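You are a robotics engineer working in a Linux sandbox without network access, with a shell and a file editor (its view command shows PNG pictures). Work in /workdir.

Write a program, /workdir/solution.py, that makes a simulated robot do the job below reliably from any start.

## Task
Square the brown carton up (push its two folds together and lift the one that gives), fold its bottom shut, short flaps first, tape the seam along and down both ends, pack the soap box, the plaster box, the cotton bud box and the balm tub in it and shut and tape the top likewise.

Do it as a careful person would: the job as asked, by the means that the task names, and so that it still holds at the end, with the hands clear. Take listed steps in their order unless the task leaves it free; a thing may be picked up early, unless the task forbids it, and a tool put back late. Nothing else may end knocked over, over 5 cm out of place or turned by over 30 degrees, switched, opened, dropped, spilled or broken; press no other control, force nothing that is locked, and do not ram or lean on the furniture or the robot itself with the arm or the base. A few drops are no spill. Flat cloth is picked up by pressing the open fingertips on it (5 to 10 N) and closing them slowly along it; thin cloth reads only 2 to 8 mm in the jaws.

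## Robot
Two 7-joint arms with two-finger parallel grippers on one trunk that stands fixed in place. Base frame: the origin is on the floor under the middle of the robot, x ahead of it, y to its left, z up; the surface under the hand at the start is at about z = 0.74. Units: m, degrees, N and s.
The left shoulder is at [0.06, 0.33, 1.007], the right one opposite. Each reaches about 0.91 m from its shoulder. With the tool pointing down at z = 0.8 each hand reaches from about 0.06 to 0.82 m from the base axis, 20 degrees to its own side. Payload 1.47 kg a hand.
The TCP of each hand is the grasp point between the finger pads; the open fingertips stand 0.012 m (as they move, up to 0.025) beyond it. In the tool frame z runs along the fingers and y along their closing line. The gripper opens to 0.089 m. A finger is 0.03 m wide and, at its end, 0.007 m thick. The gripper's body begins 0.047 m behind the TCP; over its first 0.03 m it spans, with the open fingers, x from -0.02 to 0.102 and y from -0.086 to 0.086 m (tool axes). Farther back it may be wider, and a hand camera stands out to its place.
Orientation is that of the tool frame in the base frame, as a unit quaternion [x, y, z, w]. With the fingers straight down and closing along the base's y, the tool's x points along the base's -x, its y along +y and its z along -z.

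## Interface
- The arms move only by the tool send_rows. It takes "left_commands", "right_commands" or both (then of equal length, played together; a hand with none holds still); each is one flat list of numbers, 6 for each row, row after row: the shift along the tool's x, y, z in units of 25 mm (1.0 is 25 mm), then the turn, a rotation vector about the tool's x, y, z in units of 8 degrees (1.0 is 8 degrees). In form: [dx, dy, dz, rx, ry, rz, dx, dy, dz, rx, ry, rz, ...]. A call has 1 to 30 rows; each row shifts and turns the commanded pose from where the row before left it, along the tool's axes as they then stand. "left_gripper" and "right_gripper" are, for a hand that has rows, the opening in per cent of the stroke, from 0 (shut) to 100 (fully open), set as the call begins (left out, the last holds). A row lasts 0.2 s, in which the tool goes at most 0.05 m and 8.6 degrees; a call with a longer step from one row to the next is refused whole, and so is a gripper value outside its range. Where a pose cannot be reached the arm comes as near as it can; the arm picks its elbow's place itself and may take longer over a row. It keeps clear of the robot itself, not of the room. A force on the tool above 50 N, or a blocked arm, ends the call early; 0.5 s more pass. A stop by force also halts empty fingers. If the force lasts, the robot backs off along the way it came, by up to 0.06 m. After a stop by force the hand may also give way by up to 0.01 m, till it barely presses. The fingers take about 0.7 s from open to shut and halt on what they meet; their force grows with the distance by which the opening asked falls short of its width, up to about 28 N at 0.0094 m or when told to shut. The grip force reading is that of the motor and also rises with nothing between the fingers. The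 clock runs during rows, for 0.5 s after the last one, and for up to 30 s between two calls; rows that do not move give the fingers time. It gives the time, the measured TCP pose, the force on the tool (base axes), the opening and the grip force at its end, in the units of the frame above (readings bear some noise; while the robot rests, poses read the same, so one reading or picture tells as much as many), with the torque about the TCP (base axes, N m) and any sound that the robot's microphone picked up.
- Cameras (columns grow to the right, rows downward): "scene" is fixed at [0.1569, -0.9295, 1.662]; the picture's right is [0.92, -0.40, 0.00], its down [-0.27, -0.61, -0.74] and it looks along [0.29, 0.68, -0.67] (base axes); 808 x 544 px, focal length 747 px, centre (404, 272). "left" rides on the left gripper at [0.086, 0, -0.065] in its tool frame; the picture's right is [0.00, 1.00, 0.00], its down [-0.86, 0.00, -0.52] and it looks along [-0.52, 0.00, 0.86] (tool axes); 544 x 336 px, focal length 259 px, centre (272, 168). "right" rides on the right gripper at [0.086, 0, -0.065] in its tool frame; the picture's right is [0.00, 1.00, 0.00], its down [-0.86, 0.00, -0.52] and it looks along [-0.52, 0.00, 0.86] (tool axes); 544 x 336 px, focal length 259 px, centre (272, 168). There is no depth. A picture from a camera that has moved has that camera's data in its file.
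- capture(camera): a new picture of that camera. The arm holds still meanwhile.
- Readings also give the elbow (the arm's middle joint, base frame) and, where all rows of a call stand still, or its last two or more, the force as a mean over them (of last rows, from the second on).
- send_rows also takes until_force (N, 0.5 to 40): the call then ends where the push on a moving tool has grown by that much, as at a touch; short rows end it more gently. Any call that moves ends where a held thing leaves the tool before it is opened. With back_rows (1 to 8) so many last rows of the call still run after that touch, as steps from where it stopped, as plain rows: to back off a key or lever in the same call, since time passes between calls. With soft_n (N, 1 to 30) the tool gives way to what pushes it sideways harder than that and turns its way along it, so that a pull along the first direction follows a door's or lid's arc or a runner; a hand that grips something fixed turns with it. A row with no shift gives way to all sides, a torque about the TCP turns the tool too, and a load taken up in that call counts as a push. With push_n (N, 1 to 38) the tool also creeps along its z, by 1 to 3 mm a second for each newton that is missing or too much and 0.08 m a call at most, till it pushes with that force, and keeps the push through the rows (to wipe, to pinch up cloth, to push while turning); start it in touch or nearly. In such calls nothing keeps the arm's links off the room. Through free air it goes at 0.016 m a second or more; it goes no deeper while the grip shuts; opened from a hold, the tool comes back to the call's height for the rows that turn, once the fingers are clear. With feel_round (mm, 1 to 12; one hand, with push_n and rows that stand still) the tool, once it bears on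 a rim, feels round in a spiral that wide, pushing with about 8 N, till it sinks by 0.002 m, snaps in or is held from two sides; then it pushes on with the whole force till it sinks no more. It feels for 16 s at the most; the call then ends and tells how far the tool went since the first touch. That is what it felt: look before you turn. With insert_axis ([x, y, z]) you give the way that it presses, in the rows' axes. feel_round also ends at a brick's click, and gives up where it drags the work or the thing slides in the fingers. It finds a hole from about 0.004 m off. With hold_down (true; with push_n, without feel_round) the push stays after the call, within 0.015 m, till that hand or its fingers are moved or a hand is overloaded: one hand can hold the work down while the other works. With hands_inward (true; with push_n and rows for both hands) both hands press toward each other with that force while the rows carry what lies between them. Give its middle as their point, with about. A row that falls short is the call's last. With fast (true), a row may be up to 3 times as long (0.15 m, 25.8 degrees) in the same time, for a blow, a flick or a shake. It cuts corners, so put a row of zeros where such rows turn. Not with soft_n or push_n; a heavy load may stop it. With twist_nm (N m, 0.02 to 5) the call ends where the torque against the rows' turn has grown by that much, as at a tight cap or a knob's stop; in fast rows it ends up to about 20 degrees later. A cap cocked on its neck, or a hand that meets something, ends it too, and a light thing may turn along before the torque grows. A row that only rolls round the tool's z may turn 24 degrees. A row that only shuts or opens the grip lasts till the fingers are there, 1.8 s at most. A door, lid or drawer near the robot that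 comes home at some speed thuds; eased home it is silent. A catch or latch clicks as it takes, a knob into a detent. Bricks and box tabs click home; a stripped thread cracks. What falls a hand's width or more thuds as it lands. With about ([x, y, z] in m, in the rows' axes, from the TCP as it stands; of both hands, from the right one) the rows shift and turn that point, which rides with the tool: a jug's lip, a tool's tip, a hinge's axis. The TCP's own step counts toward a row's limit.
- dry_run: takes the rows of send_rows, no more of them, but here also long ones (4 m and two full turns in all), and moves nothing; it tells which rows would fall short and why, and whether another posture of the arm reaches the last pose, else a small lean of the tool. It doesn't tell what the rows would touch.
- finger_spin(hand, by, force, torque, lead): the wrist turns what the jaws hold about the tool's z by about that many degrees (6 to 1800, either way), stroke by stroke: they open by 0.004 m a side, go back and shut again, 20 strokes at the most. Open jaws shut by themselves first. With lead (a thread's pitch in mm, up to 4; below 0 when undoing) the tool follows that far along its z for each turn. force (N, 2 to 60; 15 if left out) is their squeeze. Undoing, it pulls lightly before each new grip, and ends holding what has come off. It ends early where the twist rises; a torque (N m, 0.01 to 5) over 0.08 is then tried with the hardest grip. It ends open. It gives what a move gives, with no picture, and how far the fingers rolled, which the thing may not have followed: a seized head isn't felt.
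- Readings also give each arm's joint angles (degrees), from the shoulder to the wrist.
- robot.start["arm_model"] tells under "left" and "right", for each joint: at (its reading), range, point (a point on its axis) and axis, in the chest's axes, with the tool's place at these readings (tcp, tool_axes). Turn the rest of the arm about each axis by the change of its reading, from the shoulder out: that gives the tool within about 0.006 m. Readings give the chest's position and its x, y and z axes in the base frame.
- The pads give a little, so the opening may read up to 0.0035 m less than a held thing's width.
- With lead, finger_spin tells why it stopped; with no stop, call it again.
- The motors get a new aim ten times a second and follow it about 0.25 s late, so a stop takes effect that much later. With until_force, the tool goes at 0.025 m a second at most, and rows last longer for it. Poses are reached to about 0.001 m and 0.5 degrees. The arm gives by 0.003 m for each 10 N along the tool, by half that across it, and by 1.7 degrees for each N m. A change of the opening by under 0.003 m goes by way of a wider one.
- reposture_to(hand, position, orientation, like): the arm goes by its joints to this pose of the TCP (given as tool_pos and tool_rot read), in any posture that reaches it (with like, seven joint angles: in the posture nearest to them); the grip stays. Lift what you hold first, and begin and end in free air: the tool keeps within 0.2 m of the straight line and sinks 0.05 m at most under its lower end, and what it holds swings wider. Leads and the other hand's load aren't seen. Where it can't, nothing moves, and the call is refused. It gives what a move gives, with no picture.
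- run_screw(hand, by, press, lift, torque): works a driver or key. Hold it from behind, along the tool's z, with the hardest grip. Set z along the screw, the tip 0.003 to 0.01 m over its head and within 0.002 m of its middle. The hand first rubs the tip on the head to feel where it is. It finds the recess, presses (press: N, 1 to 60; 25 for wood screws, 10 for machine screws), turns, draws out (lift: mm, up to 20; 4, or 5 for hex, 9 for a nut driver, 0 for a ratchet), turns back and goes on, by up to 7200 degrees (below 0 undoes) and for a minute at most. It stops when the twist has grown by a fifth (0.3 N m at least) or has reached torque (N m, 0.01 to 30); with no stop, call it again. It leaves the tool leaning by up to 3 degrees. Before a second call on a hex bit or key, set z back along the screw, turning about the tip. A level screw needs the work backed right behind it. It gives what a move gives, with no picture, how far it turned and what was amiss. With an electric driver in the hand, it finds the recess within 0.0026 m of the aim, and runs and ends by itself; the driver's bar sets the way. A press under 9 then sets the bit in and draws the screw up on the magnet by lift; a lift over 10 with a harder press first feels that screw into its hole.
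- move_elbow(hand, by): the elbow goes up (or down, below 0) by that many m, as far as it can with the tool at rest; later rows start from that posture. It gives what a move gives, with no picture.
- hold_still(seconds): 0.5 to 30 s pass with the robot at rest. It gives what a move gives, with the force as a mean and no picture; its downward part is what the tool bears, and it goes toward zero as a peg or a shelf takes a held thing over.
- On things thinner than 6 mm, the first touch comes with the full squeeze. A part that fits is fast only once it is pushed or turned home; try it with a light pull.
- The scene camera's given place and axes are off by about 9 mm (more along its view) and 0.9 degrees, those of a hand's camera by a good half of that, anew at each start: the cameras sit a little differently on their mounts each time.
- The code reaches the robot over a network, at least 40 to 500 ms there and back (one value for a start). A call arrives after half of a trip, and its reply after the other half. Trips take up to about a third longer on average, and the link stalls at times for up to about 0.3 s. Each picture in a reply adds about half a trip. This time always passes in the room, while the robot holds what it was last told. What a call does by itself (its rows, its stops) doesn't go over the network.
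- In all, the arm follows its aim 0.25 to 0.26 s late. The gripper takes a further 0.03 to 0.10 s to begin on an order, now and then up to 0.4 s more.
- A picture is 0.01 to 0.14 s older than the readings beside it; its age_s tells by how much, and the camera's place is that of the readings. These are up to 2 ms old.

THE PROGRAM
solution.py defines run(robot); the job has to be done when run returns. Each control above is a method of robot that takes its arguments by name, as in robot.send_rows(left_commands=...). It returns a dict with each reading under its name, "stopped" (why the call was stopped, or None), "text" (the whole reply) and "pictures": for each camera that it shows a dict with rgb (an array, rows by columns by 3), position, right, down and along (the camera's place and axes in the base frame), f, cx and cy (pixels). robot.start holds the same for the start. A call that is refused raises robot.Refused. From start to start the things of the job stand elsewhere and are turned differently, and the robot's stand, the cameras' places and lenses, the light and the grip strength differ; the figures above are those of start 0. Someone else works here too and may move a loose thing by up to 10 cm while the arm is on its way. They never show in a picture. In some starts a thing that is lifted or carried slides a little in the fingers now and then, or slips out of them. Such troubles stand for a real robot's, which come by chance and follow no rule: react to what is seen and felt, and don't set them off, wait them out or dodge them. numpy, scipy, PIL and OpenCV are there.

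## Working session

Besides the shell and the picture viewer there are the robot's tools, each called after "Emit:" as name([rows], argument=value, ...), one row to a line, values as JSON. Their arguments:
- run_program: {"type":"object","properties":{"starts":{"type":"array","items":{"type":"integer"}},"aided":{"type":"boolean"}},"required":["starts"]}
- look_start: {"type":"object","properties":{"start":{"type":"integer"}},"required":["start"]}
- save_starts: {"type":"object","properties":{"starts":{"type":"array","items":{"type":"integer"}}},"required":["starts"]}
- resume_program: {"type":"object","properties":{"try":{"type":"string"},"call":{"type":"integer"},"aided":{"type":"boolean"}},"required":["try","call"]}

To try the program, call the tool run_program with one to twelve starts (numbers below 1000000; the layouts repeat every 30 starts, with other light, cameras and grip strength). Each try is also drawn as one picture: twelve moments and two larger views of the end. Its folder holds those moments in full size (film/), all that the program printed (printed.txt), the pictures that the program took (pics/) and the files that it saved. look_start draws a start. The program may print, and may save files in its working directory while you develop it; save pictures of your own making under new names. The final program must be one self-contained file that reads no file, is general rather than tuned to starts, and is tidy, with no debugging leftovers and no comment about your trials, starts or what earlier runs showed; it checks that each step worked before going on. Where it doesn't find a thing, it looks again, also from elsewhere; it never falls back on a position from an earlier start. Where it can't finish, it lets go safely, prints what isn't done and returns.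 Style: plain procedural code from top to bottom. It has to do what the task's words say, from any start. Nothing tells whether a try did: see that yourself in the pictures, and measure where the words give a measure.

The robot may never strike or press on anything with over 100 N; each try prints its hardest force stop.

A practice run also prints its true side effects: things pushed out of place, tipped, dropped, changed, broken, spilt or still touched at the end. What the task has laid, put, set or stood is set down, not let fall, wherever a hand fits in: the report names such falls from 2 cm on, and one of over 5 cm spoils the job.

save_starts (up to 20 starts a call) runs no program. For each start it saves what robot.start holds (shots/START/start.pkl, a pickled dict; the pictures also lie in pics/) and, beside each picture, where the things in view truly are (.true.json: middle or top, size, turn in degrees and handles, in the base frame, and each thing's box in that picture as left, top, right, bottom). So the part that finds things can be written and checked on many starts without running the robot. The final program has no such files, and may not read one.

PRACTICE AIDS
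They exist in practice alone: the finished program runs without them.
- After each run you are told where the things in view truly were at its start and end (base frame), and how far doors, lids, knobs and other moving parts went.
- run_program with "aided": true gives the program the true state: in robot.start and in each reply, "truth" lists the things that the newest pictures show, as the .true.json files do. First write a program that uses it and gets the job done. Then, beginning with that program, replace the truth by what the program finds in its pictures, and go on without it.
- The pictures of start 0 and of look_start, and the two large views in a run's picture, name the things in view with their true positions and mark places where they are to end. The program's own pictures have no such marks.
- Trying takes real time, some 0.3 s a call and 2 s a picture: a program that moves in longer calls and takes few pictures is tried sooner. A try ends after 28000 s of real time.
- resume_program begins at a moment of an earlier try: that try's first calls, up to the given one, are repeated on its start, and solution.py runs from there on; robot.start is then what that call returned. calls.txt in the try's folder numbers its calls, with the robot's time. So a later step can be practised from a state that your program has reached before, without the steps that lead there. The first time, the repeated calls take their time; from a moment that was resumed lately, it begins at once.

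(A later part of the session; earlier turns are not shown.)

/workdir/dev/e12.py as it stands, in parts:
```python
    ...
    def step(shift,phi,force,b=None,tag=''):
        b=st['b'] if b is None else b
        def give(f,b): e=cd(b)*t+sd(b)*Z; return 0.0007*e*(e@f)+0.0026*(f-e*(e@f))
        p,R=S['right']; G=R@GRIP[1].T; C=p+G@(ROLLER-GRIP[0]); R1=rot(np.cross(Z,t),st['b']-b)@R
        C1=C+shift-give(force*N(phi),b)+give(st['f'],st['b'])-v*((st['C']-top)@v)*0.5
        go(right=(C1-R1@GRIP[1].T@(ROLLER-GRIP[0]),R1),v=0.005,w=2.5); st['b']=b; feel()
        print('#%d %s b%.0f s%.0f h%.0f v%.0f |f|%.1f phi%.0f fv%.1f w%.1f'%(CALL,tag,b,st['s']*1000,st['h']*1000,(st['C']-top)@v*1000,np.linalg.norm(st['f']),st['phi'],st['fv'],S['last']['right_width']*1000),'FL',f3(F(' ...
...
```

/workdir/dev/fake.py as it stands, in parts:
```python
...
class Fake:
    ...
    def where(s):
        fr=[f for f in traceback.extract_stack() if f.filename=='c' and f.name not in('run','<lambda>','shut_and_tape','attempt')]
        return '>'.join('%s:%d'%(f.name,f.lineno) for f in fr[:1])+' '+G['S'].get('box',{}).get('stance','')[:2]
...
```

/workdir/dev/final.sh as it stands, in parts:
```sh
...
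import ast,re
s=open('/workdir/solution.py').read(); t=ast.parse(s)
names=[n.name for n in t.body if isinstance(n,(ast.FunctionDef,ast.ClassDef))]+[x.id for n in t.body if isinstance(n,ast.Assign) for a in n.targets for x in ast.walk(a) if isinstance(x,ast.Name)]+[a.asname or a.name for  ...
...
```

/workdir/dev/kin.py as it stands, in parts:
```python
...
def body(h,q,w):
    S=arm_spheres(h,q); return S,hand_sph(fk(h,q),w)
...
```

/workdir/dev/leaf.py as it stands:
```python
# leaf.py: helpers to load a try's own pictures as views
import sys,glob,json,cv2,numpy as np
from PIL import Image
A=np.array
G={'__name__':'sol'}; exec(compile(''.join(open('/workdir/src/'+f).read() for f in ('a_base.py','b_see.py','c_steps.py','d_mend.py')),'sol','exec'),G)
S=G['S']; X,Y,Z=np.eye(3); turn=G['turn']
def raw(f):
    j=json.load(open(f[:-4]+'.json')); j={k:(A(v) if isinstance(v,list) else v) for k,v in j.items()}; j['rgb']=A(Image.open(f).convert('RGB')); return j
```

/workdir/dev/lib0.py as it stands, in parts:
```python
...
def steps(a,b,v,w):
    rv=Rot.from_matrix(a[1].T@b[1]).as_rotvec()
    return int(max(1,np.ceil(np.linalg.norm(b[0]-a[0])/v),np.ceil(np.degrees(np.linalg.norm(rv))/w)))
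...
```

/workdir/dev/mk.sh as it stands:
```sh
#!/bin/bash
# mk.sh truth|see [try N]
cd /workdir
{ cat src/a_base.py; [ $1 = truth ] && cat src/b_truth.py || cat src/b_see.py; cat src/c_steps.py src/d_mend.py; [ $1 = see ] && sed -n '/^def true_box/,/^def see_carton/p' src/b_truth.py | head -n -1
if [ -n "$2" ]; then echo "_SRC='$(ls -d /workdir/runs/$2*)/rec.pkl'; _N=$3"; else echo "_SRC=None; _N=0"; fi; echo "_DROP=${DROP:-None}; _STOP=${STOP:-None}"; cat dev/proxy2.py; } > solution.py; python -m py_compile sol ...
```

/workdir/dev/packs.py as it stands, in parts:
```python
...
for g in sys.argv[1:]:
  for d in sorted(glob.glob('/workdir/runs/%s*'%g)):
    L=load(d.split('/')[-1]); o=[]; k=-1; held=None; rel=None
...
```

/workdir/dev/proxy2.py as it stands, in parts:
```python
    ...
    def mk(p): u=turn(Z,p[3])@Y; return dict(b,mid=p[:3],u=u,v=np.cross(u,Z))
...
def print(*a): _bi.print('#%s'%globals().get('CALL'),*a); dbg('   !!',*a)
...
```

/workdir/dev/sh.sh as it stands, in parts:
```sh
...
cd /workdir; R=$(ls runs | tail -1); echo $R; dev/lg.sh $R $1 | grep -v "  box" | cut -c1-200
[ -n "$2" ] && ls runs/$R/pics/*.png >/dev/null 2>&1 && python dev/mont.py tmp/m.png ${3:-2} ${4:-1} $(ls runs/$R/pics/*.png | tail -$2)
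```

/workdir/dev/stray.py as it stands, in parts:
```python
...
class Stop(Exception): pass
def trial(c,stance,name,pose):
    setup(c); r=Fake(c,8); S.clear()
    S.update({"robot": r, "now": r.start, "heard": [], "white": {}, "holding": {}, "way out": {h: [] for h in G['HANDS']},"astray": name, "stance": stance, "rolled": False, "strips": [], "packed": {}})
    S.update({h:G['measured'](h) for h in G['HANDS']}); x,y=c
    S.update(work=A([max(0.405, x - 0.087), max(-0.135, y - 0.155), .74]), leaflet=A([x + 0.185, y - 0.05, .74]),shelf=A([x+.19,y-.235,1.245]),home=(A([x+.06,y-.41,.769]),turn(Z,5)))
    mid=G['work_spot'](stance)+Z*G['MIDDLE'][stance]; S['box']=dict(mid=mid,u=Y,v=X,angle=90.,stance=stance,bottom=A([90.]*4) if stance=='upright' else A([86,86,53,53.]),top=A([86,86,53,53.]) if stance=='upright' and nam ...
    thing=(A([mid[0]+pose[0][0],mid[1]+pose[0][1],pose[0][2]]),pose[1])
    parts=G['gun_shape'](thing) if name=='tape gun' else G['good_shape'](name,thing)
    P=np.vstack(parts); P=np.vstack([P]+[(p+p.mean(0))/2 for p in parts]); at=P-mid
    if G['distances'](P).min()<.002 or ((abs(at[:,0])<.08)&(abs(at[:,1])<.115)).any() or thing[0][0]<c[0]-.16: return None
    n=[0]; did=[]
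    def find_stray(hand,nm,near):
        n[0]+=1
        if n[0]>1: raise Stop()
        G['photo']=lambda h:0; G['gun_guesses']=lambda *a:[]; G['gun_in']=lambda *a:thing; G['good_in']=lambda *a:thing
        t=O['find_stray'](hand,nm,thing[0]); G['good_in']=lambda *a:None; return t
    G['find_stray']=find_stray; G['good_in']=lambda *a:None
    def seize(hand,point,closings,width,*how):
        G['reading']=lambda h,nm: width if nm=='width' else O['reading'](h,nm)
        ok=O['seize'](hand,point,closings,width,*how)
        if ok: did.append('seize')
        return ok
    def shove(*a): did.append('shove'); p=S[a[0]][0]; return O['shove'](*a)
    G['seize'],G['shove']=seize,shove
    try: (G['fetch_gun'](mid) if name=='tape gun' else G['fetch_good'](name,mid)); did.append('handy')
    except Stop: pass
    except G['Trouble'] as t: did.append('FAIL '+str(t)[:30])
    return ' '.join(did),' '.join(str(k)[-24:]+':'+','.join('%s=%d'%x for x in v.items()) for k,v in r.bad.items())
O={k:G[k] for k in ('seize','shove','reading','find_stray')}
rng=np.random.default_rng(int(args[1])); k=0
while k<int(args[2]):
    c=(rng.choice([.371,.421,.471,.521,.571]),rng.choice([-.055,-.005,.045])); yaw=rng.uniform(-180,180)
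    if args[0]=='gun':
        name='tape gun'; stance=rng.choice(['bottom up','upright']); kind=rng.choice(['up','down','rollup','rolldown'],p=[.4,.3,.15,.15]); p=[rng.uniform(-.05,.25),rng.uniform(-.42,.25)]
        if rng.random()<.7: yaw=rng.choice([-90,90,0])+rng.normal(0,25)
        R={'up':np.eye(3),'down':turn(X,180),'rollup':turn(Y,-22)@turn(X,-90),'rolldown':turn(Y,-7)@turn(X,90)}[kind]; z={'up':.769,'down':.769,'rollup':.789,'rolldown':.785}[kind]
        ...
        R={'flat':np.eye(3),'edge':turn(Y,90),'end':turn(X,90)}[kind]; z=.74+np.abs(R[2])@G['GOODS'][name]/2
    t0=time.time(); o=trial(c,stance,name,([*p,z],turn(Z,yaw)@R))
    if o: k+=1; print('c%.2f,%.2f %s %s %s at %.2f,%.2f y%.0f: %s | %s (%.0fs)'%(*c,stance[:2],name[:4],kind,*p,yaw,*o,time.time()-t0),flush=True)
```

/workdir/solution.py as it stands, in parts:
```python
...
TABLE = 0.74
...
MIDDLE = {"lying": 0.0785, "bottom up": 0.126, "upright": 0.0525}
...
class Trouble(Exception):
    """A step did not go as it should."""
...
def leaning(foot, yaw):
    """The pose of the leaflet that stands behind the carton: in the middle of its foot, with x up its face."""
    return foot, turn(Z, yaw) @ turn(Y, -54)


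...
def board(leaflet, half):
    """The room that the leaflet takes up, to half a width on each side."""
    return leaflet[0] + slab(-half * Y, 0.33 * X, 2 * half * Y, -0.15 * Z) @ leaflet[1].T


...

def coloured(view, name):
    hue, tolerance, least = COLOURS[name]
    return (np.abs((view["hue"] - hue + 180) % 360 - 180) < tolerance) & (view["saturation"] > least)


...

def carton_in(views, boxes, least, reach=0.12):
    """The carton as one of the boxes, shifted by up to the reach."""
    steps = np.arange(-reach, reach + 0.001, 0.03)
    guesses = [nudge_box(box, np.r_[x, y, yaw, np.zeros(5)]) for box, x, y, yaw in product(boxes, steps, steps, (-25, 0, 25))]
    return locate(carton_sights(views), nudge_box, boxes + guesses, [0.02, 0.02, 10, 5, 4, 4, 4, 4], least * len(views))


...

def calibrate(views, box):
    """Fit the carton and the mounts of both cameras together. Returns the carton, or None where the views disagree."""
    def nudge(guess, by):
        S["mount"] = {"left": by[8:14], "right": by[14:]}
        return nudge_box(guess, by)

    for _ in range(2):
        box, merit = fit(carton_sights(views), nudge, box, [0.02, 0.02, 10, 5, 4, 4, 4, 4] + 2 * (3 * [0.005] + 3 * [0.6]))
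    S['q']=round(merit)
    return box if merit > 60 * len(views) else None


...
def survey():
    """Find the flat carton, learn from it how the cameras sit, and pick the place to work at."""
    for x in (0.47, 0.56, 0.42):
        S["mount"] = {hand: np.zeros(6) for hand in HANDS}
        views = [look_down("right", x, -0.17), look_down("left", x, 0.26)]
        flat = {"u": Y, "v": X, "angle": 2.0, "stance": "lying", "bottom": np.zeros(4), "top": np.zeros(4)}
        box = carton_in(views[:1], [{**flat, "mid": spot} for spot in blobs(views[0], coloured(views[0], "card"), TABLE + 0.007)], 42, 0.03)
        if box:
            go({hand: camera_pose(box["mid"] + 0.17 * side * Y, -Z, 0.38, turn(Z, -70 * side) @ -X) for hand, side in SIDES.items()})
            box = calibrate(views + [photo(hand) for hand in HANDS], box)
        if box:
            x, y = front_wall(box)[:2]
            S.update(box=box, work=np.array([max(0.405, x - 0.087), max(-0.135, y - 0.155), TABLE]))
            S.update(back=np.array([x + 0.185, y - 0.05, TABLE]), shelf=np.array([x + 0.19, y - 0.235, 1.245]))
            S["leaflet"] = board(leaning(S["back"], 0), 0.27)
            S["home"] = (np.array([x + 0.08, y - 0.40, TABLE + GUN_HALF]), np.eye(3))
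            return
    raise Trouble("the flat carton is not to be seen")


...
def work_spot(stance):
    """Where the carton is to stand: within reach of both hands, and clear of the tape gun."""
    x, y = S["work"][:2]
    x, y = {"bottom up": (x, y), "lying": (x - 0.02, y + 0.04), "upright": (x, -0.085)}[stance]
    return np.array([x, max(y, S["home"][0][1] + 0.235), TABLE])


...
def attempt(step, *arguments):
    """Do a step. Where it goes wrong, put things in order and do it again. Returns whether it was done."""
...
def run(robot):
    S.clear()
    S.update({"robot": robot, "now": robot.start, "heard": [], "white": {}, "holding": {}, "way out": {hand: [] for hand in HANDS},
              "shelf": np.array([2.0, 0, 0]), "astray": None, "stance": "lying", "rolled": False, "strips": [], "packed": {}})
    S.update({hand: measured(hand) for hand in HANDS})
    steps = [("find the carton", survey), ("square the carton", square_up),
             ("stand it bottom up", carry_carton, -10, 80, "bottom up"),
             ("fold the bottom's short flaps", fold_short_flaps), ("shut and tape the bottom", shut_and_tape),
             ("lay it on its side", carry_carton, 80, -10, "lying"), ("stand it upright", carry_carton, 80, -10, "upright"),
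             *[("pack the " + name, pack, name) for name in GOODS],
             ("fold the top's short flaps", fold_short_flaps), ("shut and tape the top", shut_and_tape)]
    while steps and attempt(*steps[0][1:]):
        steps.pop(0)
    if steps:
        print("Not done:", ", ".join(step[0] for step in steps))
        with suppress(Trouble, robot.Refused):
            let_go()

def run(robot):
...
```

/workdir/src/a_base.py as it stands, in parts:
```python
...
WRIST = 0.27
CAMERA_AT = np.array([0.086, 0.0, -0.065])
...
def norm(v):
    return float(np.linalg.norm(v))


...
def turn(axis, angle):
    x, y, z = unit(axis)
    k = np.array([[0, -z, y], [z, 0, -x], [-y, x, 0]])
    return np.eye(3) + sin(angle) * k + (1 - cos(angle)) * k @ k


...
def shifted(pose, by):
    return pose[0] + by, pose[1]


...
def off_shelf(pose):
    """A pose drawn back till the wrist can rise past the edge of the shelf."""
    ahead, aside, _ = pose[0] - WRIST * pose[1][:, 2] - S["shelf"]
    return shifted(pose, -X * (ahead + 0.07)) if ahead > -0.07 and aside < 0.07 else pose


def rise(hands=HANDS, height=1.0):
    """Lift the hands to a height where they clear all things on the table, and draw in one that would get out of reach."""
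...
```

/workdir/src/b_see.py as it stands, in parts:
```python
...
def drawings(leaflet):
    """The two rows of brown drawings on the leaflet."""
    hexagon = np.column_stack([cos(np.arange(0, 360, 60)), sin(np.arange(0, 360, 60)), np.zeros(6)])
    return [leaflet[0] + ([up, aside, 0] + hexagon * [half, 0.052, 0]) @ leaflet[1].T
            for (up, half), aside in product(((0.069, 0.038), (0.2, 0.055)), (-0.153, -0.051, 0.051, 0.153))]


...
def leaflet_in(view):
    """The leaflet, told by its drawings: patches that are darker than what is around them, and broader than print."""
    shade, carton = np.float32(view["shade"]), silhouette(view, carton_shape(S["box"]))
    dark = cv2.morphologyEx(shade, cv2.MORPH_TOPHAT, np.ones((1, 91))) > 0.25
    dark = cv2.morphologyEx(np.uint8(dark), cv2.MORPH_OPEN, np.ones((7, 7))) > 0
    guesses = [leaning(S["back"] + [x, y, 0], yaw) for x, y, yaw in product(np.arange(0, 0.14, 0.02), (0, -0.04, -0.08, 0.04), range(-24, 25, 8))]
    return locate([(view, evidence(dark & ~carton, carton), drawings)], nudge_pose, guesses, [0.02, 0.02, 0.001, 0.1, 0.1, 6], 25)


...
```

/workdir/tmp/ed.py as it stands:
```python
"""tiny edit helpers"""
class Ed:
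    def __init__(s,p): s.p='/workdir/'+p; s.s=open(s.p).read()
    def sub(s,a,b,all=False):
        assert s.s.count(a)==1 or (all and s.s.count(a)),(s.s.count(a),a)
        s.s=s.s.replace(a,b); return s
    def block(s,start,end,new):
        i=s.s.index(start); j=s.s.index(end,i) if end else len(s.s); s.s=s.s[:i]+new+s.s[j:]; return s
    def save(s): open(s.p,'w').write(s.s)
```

View /workdir/tmp/m.png

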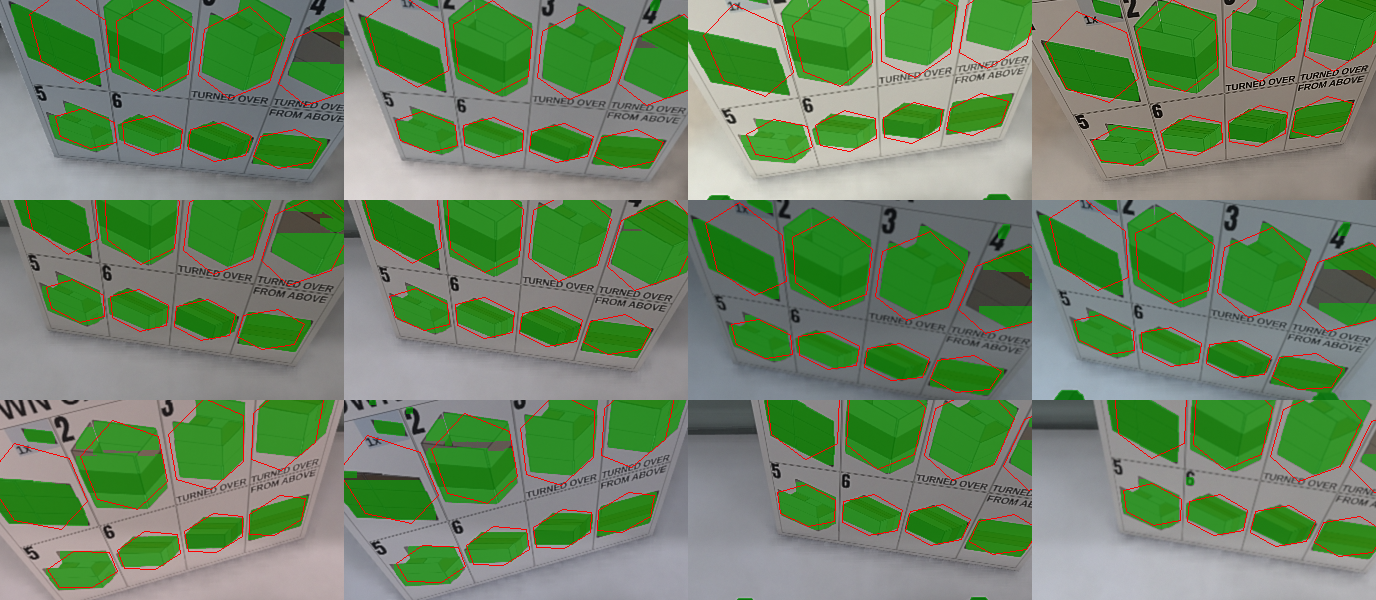

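```bash
cd /workdir && sed -i 's/np.ones((1, 91))/np.ones((1, 131))/; s/\[0.02, 0.02, 0.001, 0.1, 0.1, 6\], 25)/[0.02, 0.02, 0.001, 0.1, 0.1, 6], 15)/; s/((0.069, 0.038), (0.2, 0.055))/((0.069, 0.036), (0.2, 0.055))/' src/b_see.py && python dev/leaftest.py | awk '{printf "%s ",$3}' && python - <<'E'
exec(open('/workdir/dev/leaf.py').read())
class R:
    def capture(s,camera): return {'pictures':{camera:s.p}}
S['robot']=r=R(); S['white']={}; S['mount']={h:np.zeros(6) for h in ('left','right')}; V=[]
for n in (7,228,230):
    r.p=raw('runs/072_start211/pics/%03d_right.png'%n); V.append(G['photo']('right'))
S['box']=dict(mid=A([.407,-.131,.866]),u=turn(Z,-1)@Y,v=turn(Z,-1)@X,angle=90.,stance='bottom up',bottom=A([90.]*4),top=np.zeros(4)); S['back']=A([.556,-.105,.74])
for v in V[1:]:
    g=G['leaflet_in'](v); print(S['q'],g and (g[0],G['heading'](g[1])))
tilts=[turn(Y,p)@turn(X,r) for p in (0,25,50,-20) for r in range(0,360,45)]
g=G['gun_in'](V[1:],[g for v in V[1:] for g in G['gun_guesses'](v,tilts)]); print(S['q'],g)
E
python - <<'E'
import sys; sys.path.insert(0,'/workdir/tmp')
from ed import Ed
Ed('/workdir/dev/stray.py').sub("def trial(c,stance,name,pose):","def trial(c,stance,name,pose,leaf):").sub("leaflet=A([x + 0.185, y - 0.05, .74]),","back=A([x + 0.185, y - 0.05, .74]),").sub("    mid=G['work_spot']","    L=G['leaning'](A([x+leaf[0],y+leaf[1],.74]),leaf[2]); S['leaflet']=G['board'](L,.21); G['leaflet_in']=lambda v:L; r.obs['leaflet']=(L[0]+L[1]@[.16,0,-.003],L[1],A([.16,.21,.003]))\n    mid=G['work_spot']").sub("    n=[0]; did=[]","    if args[0]=='leaf' and G['distances'](P).min()>.03: return None\n    S['leaflet']=G['board'](G['leaning'](S['back'],0),.27); n=[0]; did=[]").sub("if args[0]=='gun':","if args[0] in('gun','leaf'):").sub("        if rng.random()<.7: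 yaw","        if args[0]=='leaf': p=[rng.uniform(.12,.36),rng.uniform(-.3,.25)]\n        if rng.random()<.7: yaw").sub("turn(Z,yaw)@R))","turn(Z,yaw)@R),(rng.uniform(.195,.28),rng.uniform(-.1,-.04),rng.uniform(-10,10)))").sub("rng=np.random","if args[0]=='211':\n    print(trial((.371,-.055),'bottom up','tape gun',([.609-.405,-.3+.135,.767],turn(Z,-85)@turn(X,180)),eval(args[1]))); sys.exit()\nrng=np.random").save()
E
```

```text
23 57 29 57 31 63 42 39 45 40 64 32 45 (array([ 0.6401979 , -0.12157172,  0.74016119]), 4.1362578670179095)
42 (array([ 0.64283495, -0.1173807 ,  0.74023811]), 7.062284811823118)
171 (array([ 0.60935145, -0.29838282,  0.76885654]), array([[ 0.09009067, -0.99576432,  0.01835997],
       [-0.99127114, -0.09143539, -0.09497946],
       [ 0.09625591, -0.00964294, -0.99530991]]))Traceback (most recent call last):
  File "<stdin>", line 3, in <module>
  File "/workdir/tmp/ed.py", line 3, in __init__
    def __init__(s,p): s.p='/workdir/'+p; s.s=open(s.p).read()
                                              ~~~~^^^^^
FileNotFoundError: [Errno 2] No such file or directory: '/workdir//workdir/dev/stray.py'
```

```bash
cd /workdir && python - <<'E'
import sys; sys.path.insert(0,'/workdir/tmp')
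from ed import Ed
Ed('dev/stray.py').sub("def trial(c,stance,name,pose):","def trial(c,stance,name,pose,leaf):").sub("leaflet=A([x + 0.185, y - 0.05, .74]),","back=A([x + 0.185, y - 0.05, .74]),").sub("    mid=G['work_spot']","    L=G['leaning'](A([x+leaf[0],y+leaf[1],.74]),leaf[2]); S['leaflet']=G['board'](L,.21); G['leaflet_in']=lambda v:L; r.obs['leaflet']=(L[0]+L[1]@[.16,0,-.003],L[1],A([.16,.21,.003]))\n    mid=G['work_spot']").sub("    n=[0]; did=[]","    if args[0]=='leaf' and G['distances'](P).min()>.03: return None\n    S['leaflet']=G['board'](G['leaning'](S['back'],0),.27); n=[0]; did=[]").sub("if args[0]=='gun':","if args[0] in('gun','leaf'):").sub("        if rng.random()<.7: yaw","        if args[0]=='leaf': p=[rng.uniform(.12,.36),rng.uniform(-.3,.25)]\n        if rng.random()<.7: yaw").sub("turn(Z,yaw)@R))","turn(Z,yaw)@R),(rng.uniform(.195,.28),rng.uniform(-.1,-.04),rng.uniform(-10,10)))").sub("rng=np.random","if args[0]=='211':\n    print(trial((.371,-.055),'bottom up','tape gun',([.609-.405,-.3+.135,.767],turn(Z,-85)@turn(X,180)),eval(args[1]))); sys.exit()\nrng=np.random").save()
E
python dev/stray.py 211 "(.27,-.065,5)"; (timeout 400 python dev/stray.py leaf 1 20 > tmp/l1.txt & timeout 400 python dev/stray.py leaf 2 20 > tmp/l2.txt; wait); cat tmp/l1.txt tmp/l2.txt | cut -c1-200
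```

```text
('seize', 'fetch_gun:866 bo:rshelf=-7')
c0.42,0.04 up tape up at 0.14,0.05 y-69: shove |  (1s)
c0.42,-0.01 bo tape down at 0.24,-0.28 y-71: seize |  (1s)
c0.47,-0.06 up tape up at 0.22,0.20 y20: seize | fetch_gun:863 up:rsing=3 (1s)
c0.47,-0.01 bo tape up at 0.34,-0.30 y85: seize |  (1s)
c0.57,-0.01 up tape up at 0.19,-0.11 y131: seize |  (1s)
c0.47,-0.01 bo tape rollup at 0.32,-0.19 y44: seize | fetch_gun:869 bo:rshelf=-17 (1s)
c0.42,-0.06 bo tape up at 0.20,-0.20 y155: seize | fetch_gun:863 bo:rleaflet=0 (1s)
c0.57,0.04 bo tape rolldown at 0.25,-0.12 y-6: seize | fetch_gun:869 bo:rshelf=-11 (1s)
c0.47,-0.06 bo tape down at 0.17,0.03 y-118: seize |  (1s)
c0.42,-0.06 bo tape down at 0.17,0.03 y111: seize | fetch_gun:866 bo:rshelf=5 (1s)
c0.57,-0.01 bo tape up at 0.30,0.21 y80: seize | fetch_gun:866 bo:rsing=5,rREACH=9 (1s)
c0.52,-0.01 bo tape down at 0.20,0.24 y77: seize | fetch_gun:863 bo:rsing=33 (1s)
c0.42,-0.06 up tape down at 0.20,0.01 y73: seize |  (1s)
c0.37,-0.01 up tape down at 0.16,0.05 y99: seize |  (1s)
c0.57,-0.06 up tape down at 0.23,0.03 y80: seize | fetch_gun:863 up:rsing=40 (1s)
c0.42,0.04 bo tape up at 0.19,-0.17 y-61: seize |  (1s)
c0.57,-0.06 bo tape down at 0.26,-0.27 y109: seize |  (1s)
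c0.47,0.04 bo tape rollup at 0.23,-0.00 y-108: seize |  (1s)
c0.42,0.04 bo tape down at 0.34,-0.21 y-166: shove | fetch_gun:871 bo:rsing=13 (1s)
c0.47,0.04 bo tape rolldown at 0.23,-0.15 y-62: seize | fetch_gun:869 bo:rshelf=2 (1s)
c0.37,0.04 bo tape up at 0.12,-0.14 y-113: seize | fetch_gun:866 bo:rshelf=-7 (1s)
c0.47,-0.06 bo tape down at 0.23,0.15 y17: seize |  (1s)
c0.57,0.04 bo tape up at 0.19,0.06 y86: seize | fetch_gun:863 bo:rsing=21 (1s)
c0.52,0.04 up tape rollup at 0.30,-0.28 y-76: seize |  (1s)
c0.57,-0.01 bo tape up at 0.14,-0.22 y53: seize |  (1s)
c0.52,-0.01 bo tape up at 0.30,-0.29 y100: seize |  (1s)
c0.52,-0.01 up tape down at 0.29,-0.25 y-156: shove |  (1s)
c0.42,-0.06 bo tape rolldown at 0.22,0.12 y-106: seize |  (1s)
c0.52,0.04 up tape down at 0.29,0.10 y90: seize |  (1s)
c0.42,-0.06 bo tape down at 0.14,0.22 y135: seize | fetch_gun:866 bo:rshelf=2 (1s)
c0.52,0.04 bo tape rollup at 0.28,0.23 y-132: seize |  (1s)
c0.47,0.04 bo tape down at 0.22,-0.02 y-132: seize | fetch_gun:863 bo:rsing=44 fetch_gun:866 bo:rshelf=-10 (1s)
c0.47,-0.01 up tape down at 0.13,0.18 y-117: seize | fetch_gun:863 up:rsing=33 (1s)
c0.57,-0.06 up tape rollup at 0.31,-0.11 y80: seize |  (1s)
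c0.57,-0.06 bo tape up at 0.16,-0.11 y64: seize |  (1s)
c0.37,-0.06 bo tape rollup at 0.18,-0.20 y-56: seize |  (1s)
c0.52,-0.01 up tape rolldown at 0.33,-0.23 y-63: seize |  (1s)
c0.42,-0.06 up tape up at 0.21,-0.28 y120: seize |  (1s)
c0.37,-0.01 up tape rollup at 0.22,0.22 y93: seize |  (1s)
c0.42,-0.01 bo tape rolldown at 0.13,-0.17 y17: seize | fetch_gun:869 bo:rshelf=-10 (1s)
```

```bash
cd /workdir && grep -n "off_shelf" src/*.py | cut -c1-170 && python - <<'E'
import sys; sys.path.insert(0,'/workdir/tmp')
from ed import Ed
Ed('src/a_base.py').block('def off_shelf(pose):','def rise(hands','''def off_shelf(pose):
    """A pose drawn back till the wrist can rise past the edge of the shelf, and the camera is clear of it."""
    wrist, lens = (pose[0] + pose[1] @ at - S["shelf"] for at in (-WRIST * Z, CAMERA_AT))
    back = max((wrist[0] + 0.07) * (wrist[1] < 0.07), (lens[0] + 0.05) * (lens[1] < 0.1 and lens[2] > -0.04))
    return shifted(pose, -X * back) if back > 0 else pose


''').save()
E
python dev/stray.py 211 "(.27,-.065,5)"; (timeout 400 python dev/stray.py leaf 1 60 > tmp/l1.txt & timeout 400 python dev/stray.py gun 2 60 > tmp/l2.txt; wait); cat tmp/l1.txt tmp/l2.txt | grep -E "FAIL|shelf|leaflet|REACH|arms|lowsw|J" | cut -c1-200
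```

```text
src/a_base.py:287:def off_shelf(pose):
src/a_base.py:297:        if off_shelf(S[hand]) is not S[hand]:
src/a_base.py:298:            go({hand: off_shelf(S[hand])}, step=0.02)
src/d_mend.py:67:            swing(hand, off_shelf(camera_pose(target, target - eye, norm(target - eye), -X)), CAMERA_FAR)
src/d_mend.py:142:        high = shifted(off_shelf(ready), Z * max(0, 1.02 - ready[0][2]))
src/d_mend.py:146:            advance(hand, off_shelf(ready), touch)
src/d_mend.py:196:    go({hand: off_shelf(S[hand])}, step=0.02)
src/d_mend.py:200:        go({hand: off_shelf((point, outward))}, step=0.02, spin=5)
('seize', 'fetch_gun:866 bo:rshelf=-7')
c0.42,-0.06 bo tape up at 0.20,-0.20 y155: seize | fetch_gun:863 bo:rleaflet=0 (1s)
c0.57,-0.01 bo tape up at 0.30,0.21 y80: seize | fetch_gun:866 bo:rsing=5,rREACH=9 (1s)
c0.37,-0.01 up tape rolldown at 0.12,-0.26 y132: seize | fetch_gun:869 up:rREACH=13 (1s)
c0.42,-0.01 bo tape rollup at 0.17,0.09 y-39: seize | fetch_gun:869 bo:rshelf=1 (1s)
c0.57,-0.06 bo tape down at 0.14,-0.10 y57: seize | fetch_gun:866 bo:rsing=0,rREACH=49,rJ4=-13 (1s)
c0.57,-0.01 up tape down at 0.28,0.24 y80: seize | fetch_gun:866 up:rsing=11,rREACH=14,rJ4=-14 (1s)
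c0.37,0.04 up tape up at -0.02,-0.39 y-58: seize | fetch_gun:852 up:rshelf=-5 (1s)
c0.47,-0.01 up tape rollup at 0.24,0.19 y41: seize | fetch_gun:869 up:rsing=32,rREACH=4 (1s)
c0.37,0.04 bo tape down at 0.07,-0.37 y43: seize | fetch_gun:852 bo:rshelf=6 (1s)
```

```bash
cd /workdir && sed -n 146,175p dev/kin.py | cut -c1-250; cat > tmp/t211.py <<'E'
import sys; sys.argv=['x','none','1','0']
exec(open('/workdir/dev/stray.py').read())
args[0]='211'
oc=Fake.check
def check(s,hands):
    oc(s,hands)
    for h in hands:
        Sp,H=K.body(h,s.q[h],s.w[h]); c,R,e=s.obs['shelf']
        for nm,B in (('arm',Sp),('hand',H)):
            d=np.linalg.norm(np.maximum(np.abs(B[:,:3]-c)-e,0),axis=1)-B[:,3]
            if d.min()<.008: print(s.where(),nm,d.argmin(),len(B),np.round(B[d.argmin()],3),round(d.min(),3),np.round(s.cmd[h][0],3),np.round(s.cmd[h][1][:,2],2))
Fake.check=check
print(trial((.371,-.055),'bottom up','tape gun',([.609-.405,-.3+.135,.767],turn(Z,-85)@turn(X,180)),(.27,-.065,5)))
print(trial((.371,.045),'upright','tape gun',([-.02,-.39,.769],turn(Z,-58)),(.27,-.065,5)))
E
python tmp/t211.py
```

```text
def body(h,q,w):
    S=arm_spheres(h,q); return S,hand_sph(fk(h,q),w)
def clear(h,q,w,obs):
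    S,H=body(h,q,w); B=np.vstack([S[5:],H]); out={}
    for n,(c,R,half) in obs.items(): out[n]=(box_dist(B[:,:3],c,R,half)-B[:,3]).min()
    far=np.vstack([S[19:],H]); near=S[:8]
    out['self']=(np.linalg.norm(far[:,None,:3]-near[None,:,:3],axis=2)-far[:,None,3]-near[None,:,3]).min()
    return out
def between(qL,qR,wL,wR):
    a=np.vstack(body('left',qL,wL)); b=np.vstack(body('right',qR,wR))
    return (np.linalg.norm(a[:,None,:3]-b[None,:,:3],axis=2)-a[:,None,3]-b[None,:,3]).min()
def margin(Q): Q=A(Q); return np.minimum(Q-LIM[:,0],LIM[:,1]-Q).min(0)
def branches(h,pose):
    out=[]
    for q5,q6 in ((0,70),(80,70),(-80,70),(-80,-60),(0,-50)):
        for q7 in (-120,0,120):
            q,e=ik(h,pose,[15,20,0,120,q5,q6,q7],40)
            if e>1e-3 or any(np.abs(q-o)[4:].max()<70 for o in out): continue
            q,e=ikup(h,pose,q)
            if e>1e-3 or any(np.abs(q-o)[3:].max()<20 for o in out) or abs(q[2])>100: continue
            out.append(q)
    return out
fetch_gun:866 bo hand 19 20 [ 0.554 -0.299  1.238  0.015] 0.008 [ 0.591 -0.237  1.133] [ 0.37  0.06 -0.93]
fetch_gun:866 bo arm 29 30 [ 0.523 -0.277  1.272  0.04 ] 0.0 [ 0.579 -0.271  1.133] [ 0.37  0.04 -0.93]
fetch_gun:866 bo hand 7 20 [ 0.56  -0.274  1.239  0.033] -0.007 [ 0.579 -0.271  1.133] [ 0.37  0.04 -0.93]
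fetch_gun:866 bo hand 7 20 [ 0.547 -0.307  1.239  0.033] -0.008 [ 0.566 -0.306  1.133] [ 0.37  0.01 -0.93]
fetch_gun:866 bo hand 7 20 [ 0.535 -0.34   1.239  0.033] 0.0 [ 0.554 -0.34   1.133] [ 0.37 -0.01 -0.93]
('seize', 'fetch_gun:866 bo:rshelf=-7')
fetch_gun:852 up arm 25 30 [ 0.518 -0.202  1.272  0.045] -0.002 [ 0.535 -0.277  1.05 ] [ 0.06  0.06 -1.  ]
fetch_gun:852 up arm 25 30 [ 0.521 -0.246  1.284  0.045] -0.005 [ 0.535 -0.277  1.05 ] [ 0.06  0.06 -1.  ]
fetch_gun:852 up arm 27 30 [ 0.521 -0.289  1.263  0.043] -0.003 [ 0.535 -0.277  1.05 ] [ 0.06  0.06 -1.  ]
fetch_gun:852 up arm 27 30 [ 0.516 -0.332  1.275  0.043] 0.002 [ 0.468 -0.508  1.12 ] [ 0.2   0.09 -0.98]
('seize', 'fetch_gun:852 up:rshelf=-4')
```

```bash
cd /workdir && python - <<'E'
import sys; sys.path.insert(0,'/workdir/tmp')
from ed import Ed
Ed('src/a_base.py').block('def off_shelf(pose):','def rise(hands','''def off_shelf(pose):
    """A pose drawn back till the wrist can rise past the edge of the shelf, and the gripper's body and camera are clear of it."""
    wrist, *others = (pose[0] + pose[1] @ at - S["shelf"] for at in (-WRIST * Z, -0.105 * Z, CAMERA_AT))
    back = max([(wrist[0] + 0.07) * (wrist[1] < 0.07)] + [x + 0.05 for x, y, z in others if y < 0.12 and z > -0.04])
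    return shifted(pose, -X * back) if back > 0 else pose


''').save()
E
python dev/stray.py 211 "(.27,-.065,5)"; (timeout 500 python dev/stray.py leaf 3 100 > tmp/l1.txt & timeout 500 python dev/stray.py gun 4 100 > tmp/l2.txt; wait); cat tmp/l1.txt tmp/l2.txt | grep -E "FAIL|shelf|leaflet|REACH|arms|lowsw|J" | cut -c1-200
```

```text
('seize', 'fetch_gun:866 bo:rshelf=7')
c0.37,0.04 up tape rollup at 0.18,-0.11 y-79: seize | fetch_gun:869 up:rshelf=6 (1s)
c0.47,-0.01 bo tape up at 0.27,-0.12 y153: seize | fetch_gun:863 bo:rleaflet=0 (1s)
c0.57,-0.06 bo tape up at 0.25,-0.17 y113: seize | fetch_gun:863 bo:rleaflet=6 (1s)
c0.52,-0.01 up tape down at 0.33,-0.20 y-75: seize | fetch_gun:863 up:rleaflet=5 (1s)
c0.42,0.04 up tape up at 0.22,-0.08 y117: seize | fetch_gun:866 up:rshelf=6 (1s)
c0.52,0.04 up tape down at 0.18,-0.41 y123: seize | fetch_gun:863 up:rshelf=6 (1s)
c0.52,0.04 bo tape up at 0.24,-0.42 y60: seize | fetch_gun:863 bo:rshelf=-4 (1s)
c0.37,0.04 bo tape up at 0.14,-0.35 y136: seize | fetch_gun:863 bo:rshelf=6 (1s)
c0.42,0.04 up tape up at 0.21,-0.41 y3: seize | fetch_gun:863 up:rshelf=1 (1s)
c0.42,0.04 bo tape down at 0.18,-0.36 y134: seize | fetch_gun:863 bo:rshelf=0 (1s)
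c0.42,0.04 up tape down at 0.22,-0.41 y114: seize | fetch_gun:863 up:rshelf=-8 (1s)
c0.37,-0.06 bo tape up at 0.20,-0.27 y-91: seize | fetch_gun:863 bo:rsing=16,rleaflet=0 fetch_gun:866 bo:rsing=23 (1s)
c0.42,-0.01 bo tape rollup at 0.10,0.23 y-6: seize | fetch_gun:869 bo:rREACH=27,rsing=4 (1s)
```

```bash
cd /workdir && sed -n '/^def take_gun/,/^def gun_at/p;/^def shut_and_tape/,/^# ---/p' src/c_steps.py; sed -n 180,196p runs/072_start211/calls.txt | awk '{printf "%s:%s:%s ",$1,$2,substr($4,1,4)}'; echo; sed -n 362,398p runs/072_start207/calls.txt | awk '{printf "%s:%s:%s ",$1,$2,substr($4,1,4)}'; sed -n 108,125p dev/proxy2.py | cut -c1-200; sed -n 1,45p dev/proxy2.py | cut -c1-200
```

```text
def take_gun():
    for ahead, aside in ((0, 0), (0.08, 0.08), (-0.08, -0.08)):
        view = look_down("right", min(S["home"][0][0] + ahead, 0.7), S["home"][0][1] + aside, 0.42)
        gun = gun_in([view], gun_guesses(view, [np.eye(3)]))
        if gun:
            return lift_gun(level(gun))
    raise Trouble("the tape gun is not to be seen")


def return_gun():
    """Stand the gun on its nose where it lay, and lay it down with a light grip."""
    def laying(angle, lift=0.0):
        lean = np.degrees(np.arctan2(S["held"][1][2, 0], S["held"][1][0, 0])) - 60
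        # The nose slides ahead by about a centimetre as the gun goes down.
        gun = shifted(S["home"], -0.011 * S["home"][1][:, 0])
        return about_nose(gun, angle, lean * angle / 60, lift, pinched())

    go(laying(60, 0.06), step=0.02, spin=5)
    see_held_gun()
    go(laying(60, 0.025), step=0.02, spin=3)
    go(laying(60, -0.006), step=0.005, until_force=3)
    sweep(laying, span(60, 3, 2.5), {"right": 0.0187})
    go(laying(0, -0.004), step=0.003, until_force=4)
    release("right", 0.056)
    shift("right", Z * 0.07, step=0.02)
    gun = gun_in([photo("right")], [S["home"]])
    rise(["right"])
    if gun is None or not at_home(gun):
        raise Trouble("the tape gun is not back in its place")
    S["astray"] = None


def at_home(gun):
    return norm(gun[0] - S["home"][0]) < 0.025 and norm(rotvec(gun[1] @ S["home"][1].T)) < np.radians(12)


def gun_at(box, s, height, lean, aside=0.0):
def shut_and_tape():
    """Fold the long flaps shut, tape them, put the gun back and look the tape over."""
    if S.pop("jammed", False) and max(S["box"][upper_end(S["box"])][2:]) < 25:
        fold_short_flaps()
    if not S["rolled"]:
        fold_long_flaps()
        take_gun()
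        bring_gun(S["box"])
        tape_seam()
        return_gun()
    box = approach_carton(over_ends, CAMERA_UP)
    rolled, S["rolled"] = S["rolled"], False
    if not rolled or not all(taped(view, box) for view in S["views"]):
        raise Trouble("the tape does not run in one piece from end wall to end wall")


# ---------------------------------------------------------------- the goods
180:406.8:capt 181:408.6:repo 182:410.6:send 183:410.8:capt 184:415.4:repo 185:417.1:repo 186:418.5:send 187:421.1:repo 188:421.3:capt 189:423.0:repo 190:423.2:capt 191:432.0:repo 192:433.8:repo 193:434.0:capt 194:436.4:repo 195:436.6:capt 196:446.4:repo 
362:744.0:send 363:745.6:send 364:748.2:send 365:750.3:send 366:751.8:send 367:753.3:send 368:754.7:send 369:756.6:repo 370:758.5:repo 371:760.4:send 372:760.6:capt 373:763.0:repo 374:765.2:repo 375:766.6:send 376:766.9:capt 377:772.1:repo 378:773.5:send 379:775.7:repo 380:775.9:capt 381:777.8:repo 382:778.0:capt 383:781.1:repo 384:781.3:capt 385:783.1:repo 386:783.3:capt 387:785.4:repo 388:785.6:capt 389:787.3:repo 390:787.5:capt 391:789.8:repo 392:791.3:send 393:791.7:capt 394:795.1:send 395:796.9:send 396:797.1:capt 397:799.9:send 398:802.0:repo     globals()[_STOP]=_stop
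_run=run
def run(robot):
    try: _run(_Proxy(robot,_SRC,_N))
    except _End: _bi.print('stopped early')
    except Exception: _bi.print(_tb.format_exc()[-700:]); dbg(_tb.format_exc()[-300:])
    _bi.print('calls',globals().get('CALL'))


# ---- practice-only wrapper: records and logs replies, replays them when resuming ----
import pickle as _pk, builtins as _bi, traceback as _tb, sys as _sys
_LOG=open('log.txt','w'); _TR={}
def dbg(*a): _bi.print(*a,file=_LOG); _LOG.flush()
def _f(p,k=1): return ','.join('%.0f'%(x*k) for x in p)
_NAMES=['%s wall'%n for n in ('left','right','front','back')]+['%s %s flap'%(n,e) for e in ('bottom','top') for n in ('left','right','front','back')]
def _better(b,T):
    if not b: return b
    for e in ('bottom','top'): b[e]=[T.get('brown carton %s %s flap'%(n,e),{}).get('now',0) for n in ('left','right','front','back')]
    idx=[];P=[]
    for k,n in enumerate(_NAMES):
        t=T.get('brown carton'+('' if n=='front wall' else ' '+n))
        if t: idx.append(k); P.append(t['centre'])
    if len(idx)<3: return b
    def mk(p): u=turn(Z,p[3])@Y; return dict(b,mid=p[:3],u=u,v=np.cross(u,Z))
    p=np.array([*b['mid'],-np.degrees(np.arctan2(b['u'][0],b['u'][1]))]); f=lambda p:(np.array([x.mean(0) for x in carton_shape(mk(p))])[idx]-P).ravel()
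    r=f(p); J=np.column_stack([f(p+d)-r for d in np.eye(4)*1e-3])*1e3
    return mk(p-np.linalg.lstsq(J,r,rcond=None)[0])
def _truth(T):
    o=[]; D={t['name']:t for t in T}
    try:
        b=_better(true_box(D),D)
        if b: o.append('B[%s] y%.0f W%.0f %s s%s l%s'%(_f(b['mid'],1000),np.degrees(np.arctan2(b['v'][1],b['v'][0])),b['angle'],b['stance'][:2],_f(b['short']),_f(b['long'])))
    except NameError: pass
    return ' '.join(o),D
class _Proxy:
    def __init__(s,robot,src,n):
        s.r=robot; s.Refused=robot.Refused; s.n=n; s.i=0; s.f=open('rec.pkl','wb'); s.old=[]
        if src:
            with open(src,'rb') as f:
                try:
                    while True: s.old.append(_pk.load(f))
                except EOFError: pass
            s.start=s.old.pop(0)
        else: s.start=robot.start
        _pk.dump(s.start,s.f); s.warned=0; s.last={}
    def __getattr__(s,name):
        def call(**kw):
            if _STOP and s.i>_N+170: raise _End()
            s.i+=1; globals()['CALL']=s.i; name_=name
            fr=[(f.name,f.lineno) for f in _tb.extract_stack()[:-1] if 'solution' in f.filename]
            fr=[f for f in fr if f[0] not in ('run','go','play','sweep','shift','photo','g','<listcomp>','<lambda>','attempt')]
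            if s.i<=s.n:
```

```bash
cd /workdir && cat > dev/preset.py <<'E'
# preset.py try 'python statements' : dev solution.py that starts in mid-job, with the survey redone from the try's pictures
exec(open('/workdir/dev/leaf.py').read())
import subprocess
class R:
    def capture(s,camera): return {'pictures':{camera:s.p}}
d=glob.glob('/workdir/runs/%s*'%sys.argv[1])[0]; F=[f for f in sorted(glob.glob(d+'/pics/*.png')) if '/000_' not in f][:4]
S['robot']=r=R(); S['white']={}; S['mount']={h:np.zeros(6) for h in ('left','right')}; V=[]
for f in F: r.p=raw(f); V.append(G['photo'](f.split('_')[-1][:-4]))
flat={"u":Y,"v":X,"angle":2.0,"stance":"lying","bottom":np.zeros(4),"top":np.zeros(4)}
box=G['carton_in'](V[:1],[{**flat,"mid":s} for s in G['blobs'](V[0],G['coloured'](V[0],'card'),.747)],42,.03); S['box']=box=G['calibrate'](V,box); x,y=G['front_wall'](box)[:2]
home=G['level'](G['gun_in'](V[:1],G['gun_guesses'](V[0],[np.eye(3)])) or (A([x+.08,y-.4,.769]),np.eye(3))); print(x,y,home[0],G['heading'](home[1]))
subprocess.run('bash dev/mk.sh see',shell=True,cwd='/workdir'); s=open('/workdir/solution.py').read()
pre='''    array, float32 = np.array, np.float32
    S.update(mount=%r, white=%r, home=%r); x, y = %r, %r
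    S.update(work=np.array([max(0.405, x - 0.087), max(-0.135, y - 0.155), TABLE]), back=np.array([x + 0.185, y - 0.05, TABLE]), shelf=np.array([x + 0.19, y - 0.235, 1.245]))
    S["leaflet"] = board(leaning(S["back"], 0), 0.27)
    def preset(stance, bottom, astray, first, last):
        S.update(stance=stance, astray=astray, box=dict(mid=work_spot(stance) + Z * MIDDLE[stance], u=Y, v=X, angle=90., stance=stance, bottom=np.full(4, bottom), top=np.zeros(4)))
        S["lost at"] = S["box"]["mid"] + [0, -.2 if astray == "tape gun" else .15, 0]
        steps[:] = steps[first:last]; step, once = steps[0][1], [1]
        def broken(*a):
            if once and once.pop(): raise Trouble("preset")
            step(*a)
        steps[0] = (steps[0][0], broken, *steps[0][2:])
    %s
'''%(S['mount'],S['white'],home,float(x),float(y),sys.argv[2])
open('/workdir/solution.py','w').write(s.replace('    while steps and attempt(',pre+'    while steps and attempt('))
E
python dev/preset.py 072_start211 'preset("bottom up", 90., "tape gun", 4, 5); S["rolled"] = True' && python -m py_compile solution.py
```

```text
0.3710443435038733 -0.05627965959544044 [ 0.51018718 -0.45907671  0.769     ] -13.081981712382339
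```

Emit:
resume_program(try="072_start211", call=183, aided=true)

```text
start 211: the program ran to its end; ended at 873 s after 224 calls; force stops 0; side effects: none; picture: runs/074_start211/film.png
truly, at the start (base frame, m): brown carton middle [0.371, -0.055, 0.742], turned -90.0 degrees; soap box middle [0.554, 0.271, 0.761], turned 85.0 degrees; brown carton inside top [0.326, -0.055, 0.818], turned -90.0 degrees; plaster box middle [0.563, 0.361, 0.759], turned 85.0 degrees; cotton bud box middle [0.433, 0.283, 0.763], turned 85.0 degrees; balm tub middle [0.441, 0.373, 0.762], turned 85.0 degrees; brown carton left top flap middle [0.456, -0.02, 0.748], turned to 0.0 degrees (shut 90.0, open 0.0); brown carton front top flap middle [0.46, -0.055, 0.742], turned to 0.0 degrees (shut 90.0, open 0.0); goods board middle [0.497, 0.322, 0.744], turned 85.0 degrees; brown carton left wall middle [0.371, -0.02, 0.748], turned to 2.0 degrees (shut 90.0, open 0.0); brown carton back top flap middle [0.46, -0.205, 0.751], turned to 0.0 degrees (shut 90.0, open 0.0); brown carton back wall middle [0.371, -0.205, 0.751], turned to 178.0 degrees (shut 90.0, open 0.0); leaflet middle [0.705, -0.127, 0.873], turned -95.0 degrees; brown carton left bottom flap middle [0.286, -0.02, 0.748], turned to 0.0 degrees (shut 90.0, open 0.0); brown carton front bottom flap middle [0.282, -0.055, 0.742], turned to 0.0 degrees (shut 90.0, open 0.0); brown carton back bottom flap middle [0.282, -0.205, 0.751], turned to 0.0 degrees (shut 90.0, open 0.0)
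truly, at the end (base frame, m): brown carton middle [0.332, -0.127, 0.866], turned -91.0 degrees; soap box middle [0.554, 0.271, 0.761], turned 85.0 degrees; brown carton inside top [0.409, -0.128, 0.911], turned -91.0 degrees; plaster box middle [0.563, 0.361, 0.759], turned 85.0 degrees; cotton bud box middle [0.433, 0.283, 0.763], turned 85.0 degrees; balm tub middle [0.441, 0.373, 0.762], turned 85.0 degrees; brown carton back bottom flap middle [0.447, -0.136, 0.917], turned to 90.3 degrees (shut 90.0, open 0.0); brown carton back wall middle [0.485, -0.136, 0.866], turned to 92.5 degrees (shut 90.0, open 0.0); brown carton right bottom flap middle [0.408, -0.205, 0.913], turned to 90.0 degrees (shut 90.0, open 0.0); leaflet middle [0.744, -0.118, 0.873], turned -86.0 degrees; brown carton right wall middle [0.406, -0.243, 0.866], turned to 87.5 degrees (shut 90.0, open 0.0); brown carton left bottom flap middle [0.409, -0.058, 0.913], turned to 90.0 degrees (shut 90.0, open 0.0); red tape gun middle [0.616, -0.276, 0.767], turned -88.0 degrees; brown carton front bottom flap middle [0.37, -0.127, 0.917], turned to 90.3 degrees (shut 90.0, open 0.0); brown carton back top flap middle [0.484, -0.136, 0.778], turned to 1.8 degrees (shut 90.0, open 0.0); brown carton left wall middle [0.411, -0.02, 0.866], turned to 87.5 degrees (shut 90.0, open 0.0)
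truly, parts that move: brown carton left top flap turns from 90 (shut) to 0 (open) degrees: 0 at the start, 0 to 0 on the way, 0 at the end; brown carton front top flap turns from 90 (shut) to 0 (open) degrees: 0 at the start, -2.5 to 0.6 on the way, 0.5 at the end; brown carton left wall turns from 90 (shut) to 0 (open) degrees: 2 at the start, 2 to 135 on the way, 87.5 at the end; brown carton back top flap turns from 90 (shut) to 0 (open) degrees: 0 at the start, -0.3 to 5 on the way, 1.8 at the end; brown carton back wall turns from 90 (shut) to 0 (open) degrees: 178 at the start, 45 to 178 on the way, 92.5 at the end; brown carton left bottom flap turns from 90 (shut) to 0 (open) degrees: 0 at the start, 0 to 142.8 on the way, 90 at the end; brown carton front bottom flap turns from 90 (shut) to 0 (open) degrees: 0 at the start, 0 to 90.3 on the way, 90.3 at the end; brown carton back bottom flap turns from 90 (shut) to 0 (open) degrees: 0 at the start, 0 to 90.3 on the way, 90.3 at the end
#None Trouble: preset
#24 Trouble: a hand met something on its way
#52 Trouble: a hand met something on its way
#80 Trouble: a hand met something on its way
#108 Trouble: a hand met something on its way
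#137 Trouble: a hand met something on its way
#170 Trouble: a thing slipped out of the right hand
#196 Trouble: the arm met something
#198 Trouble: the arm met something
#223 Trouble: the arm met something
#223 Not done: shut and tape the bottom
calls 224
```

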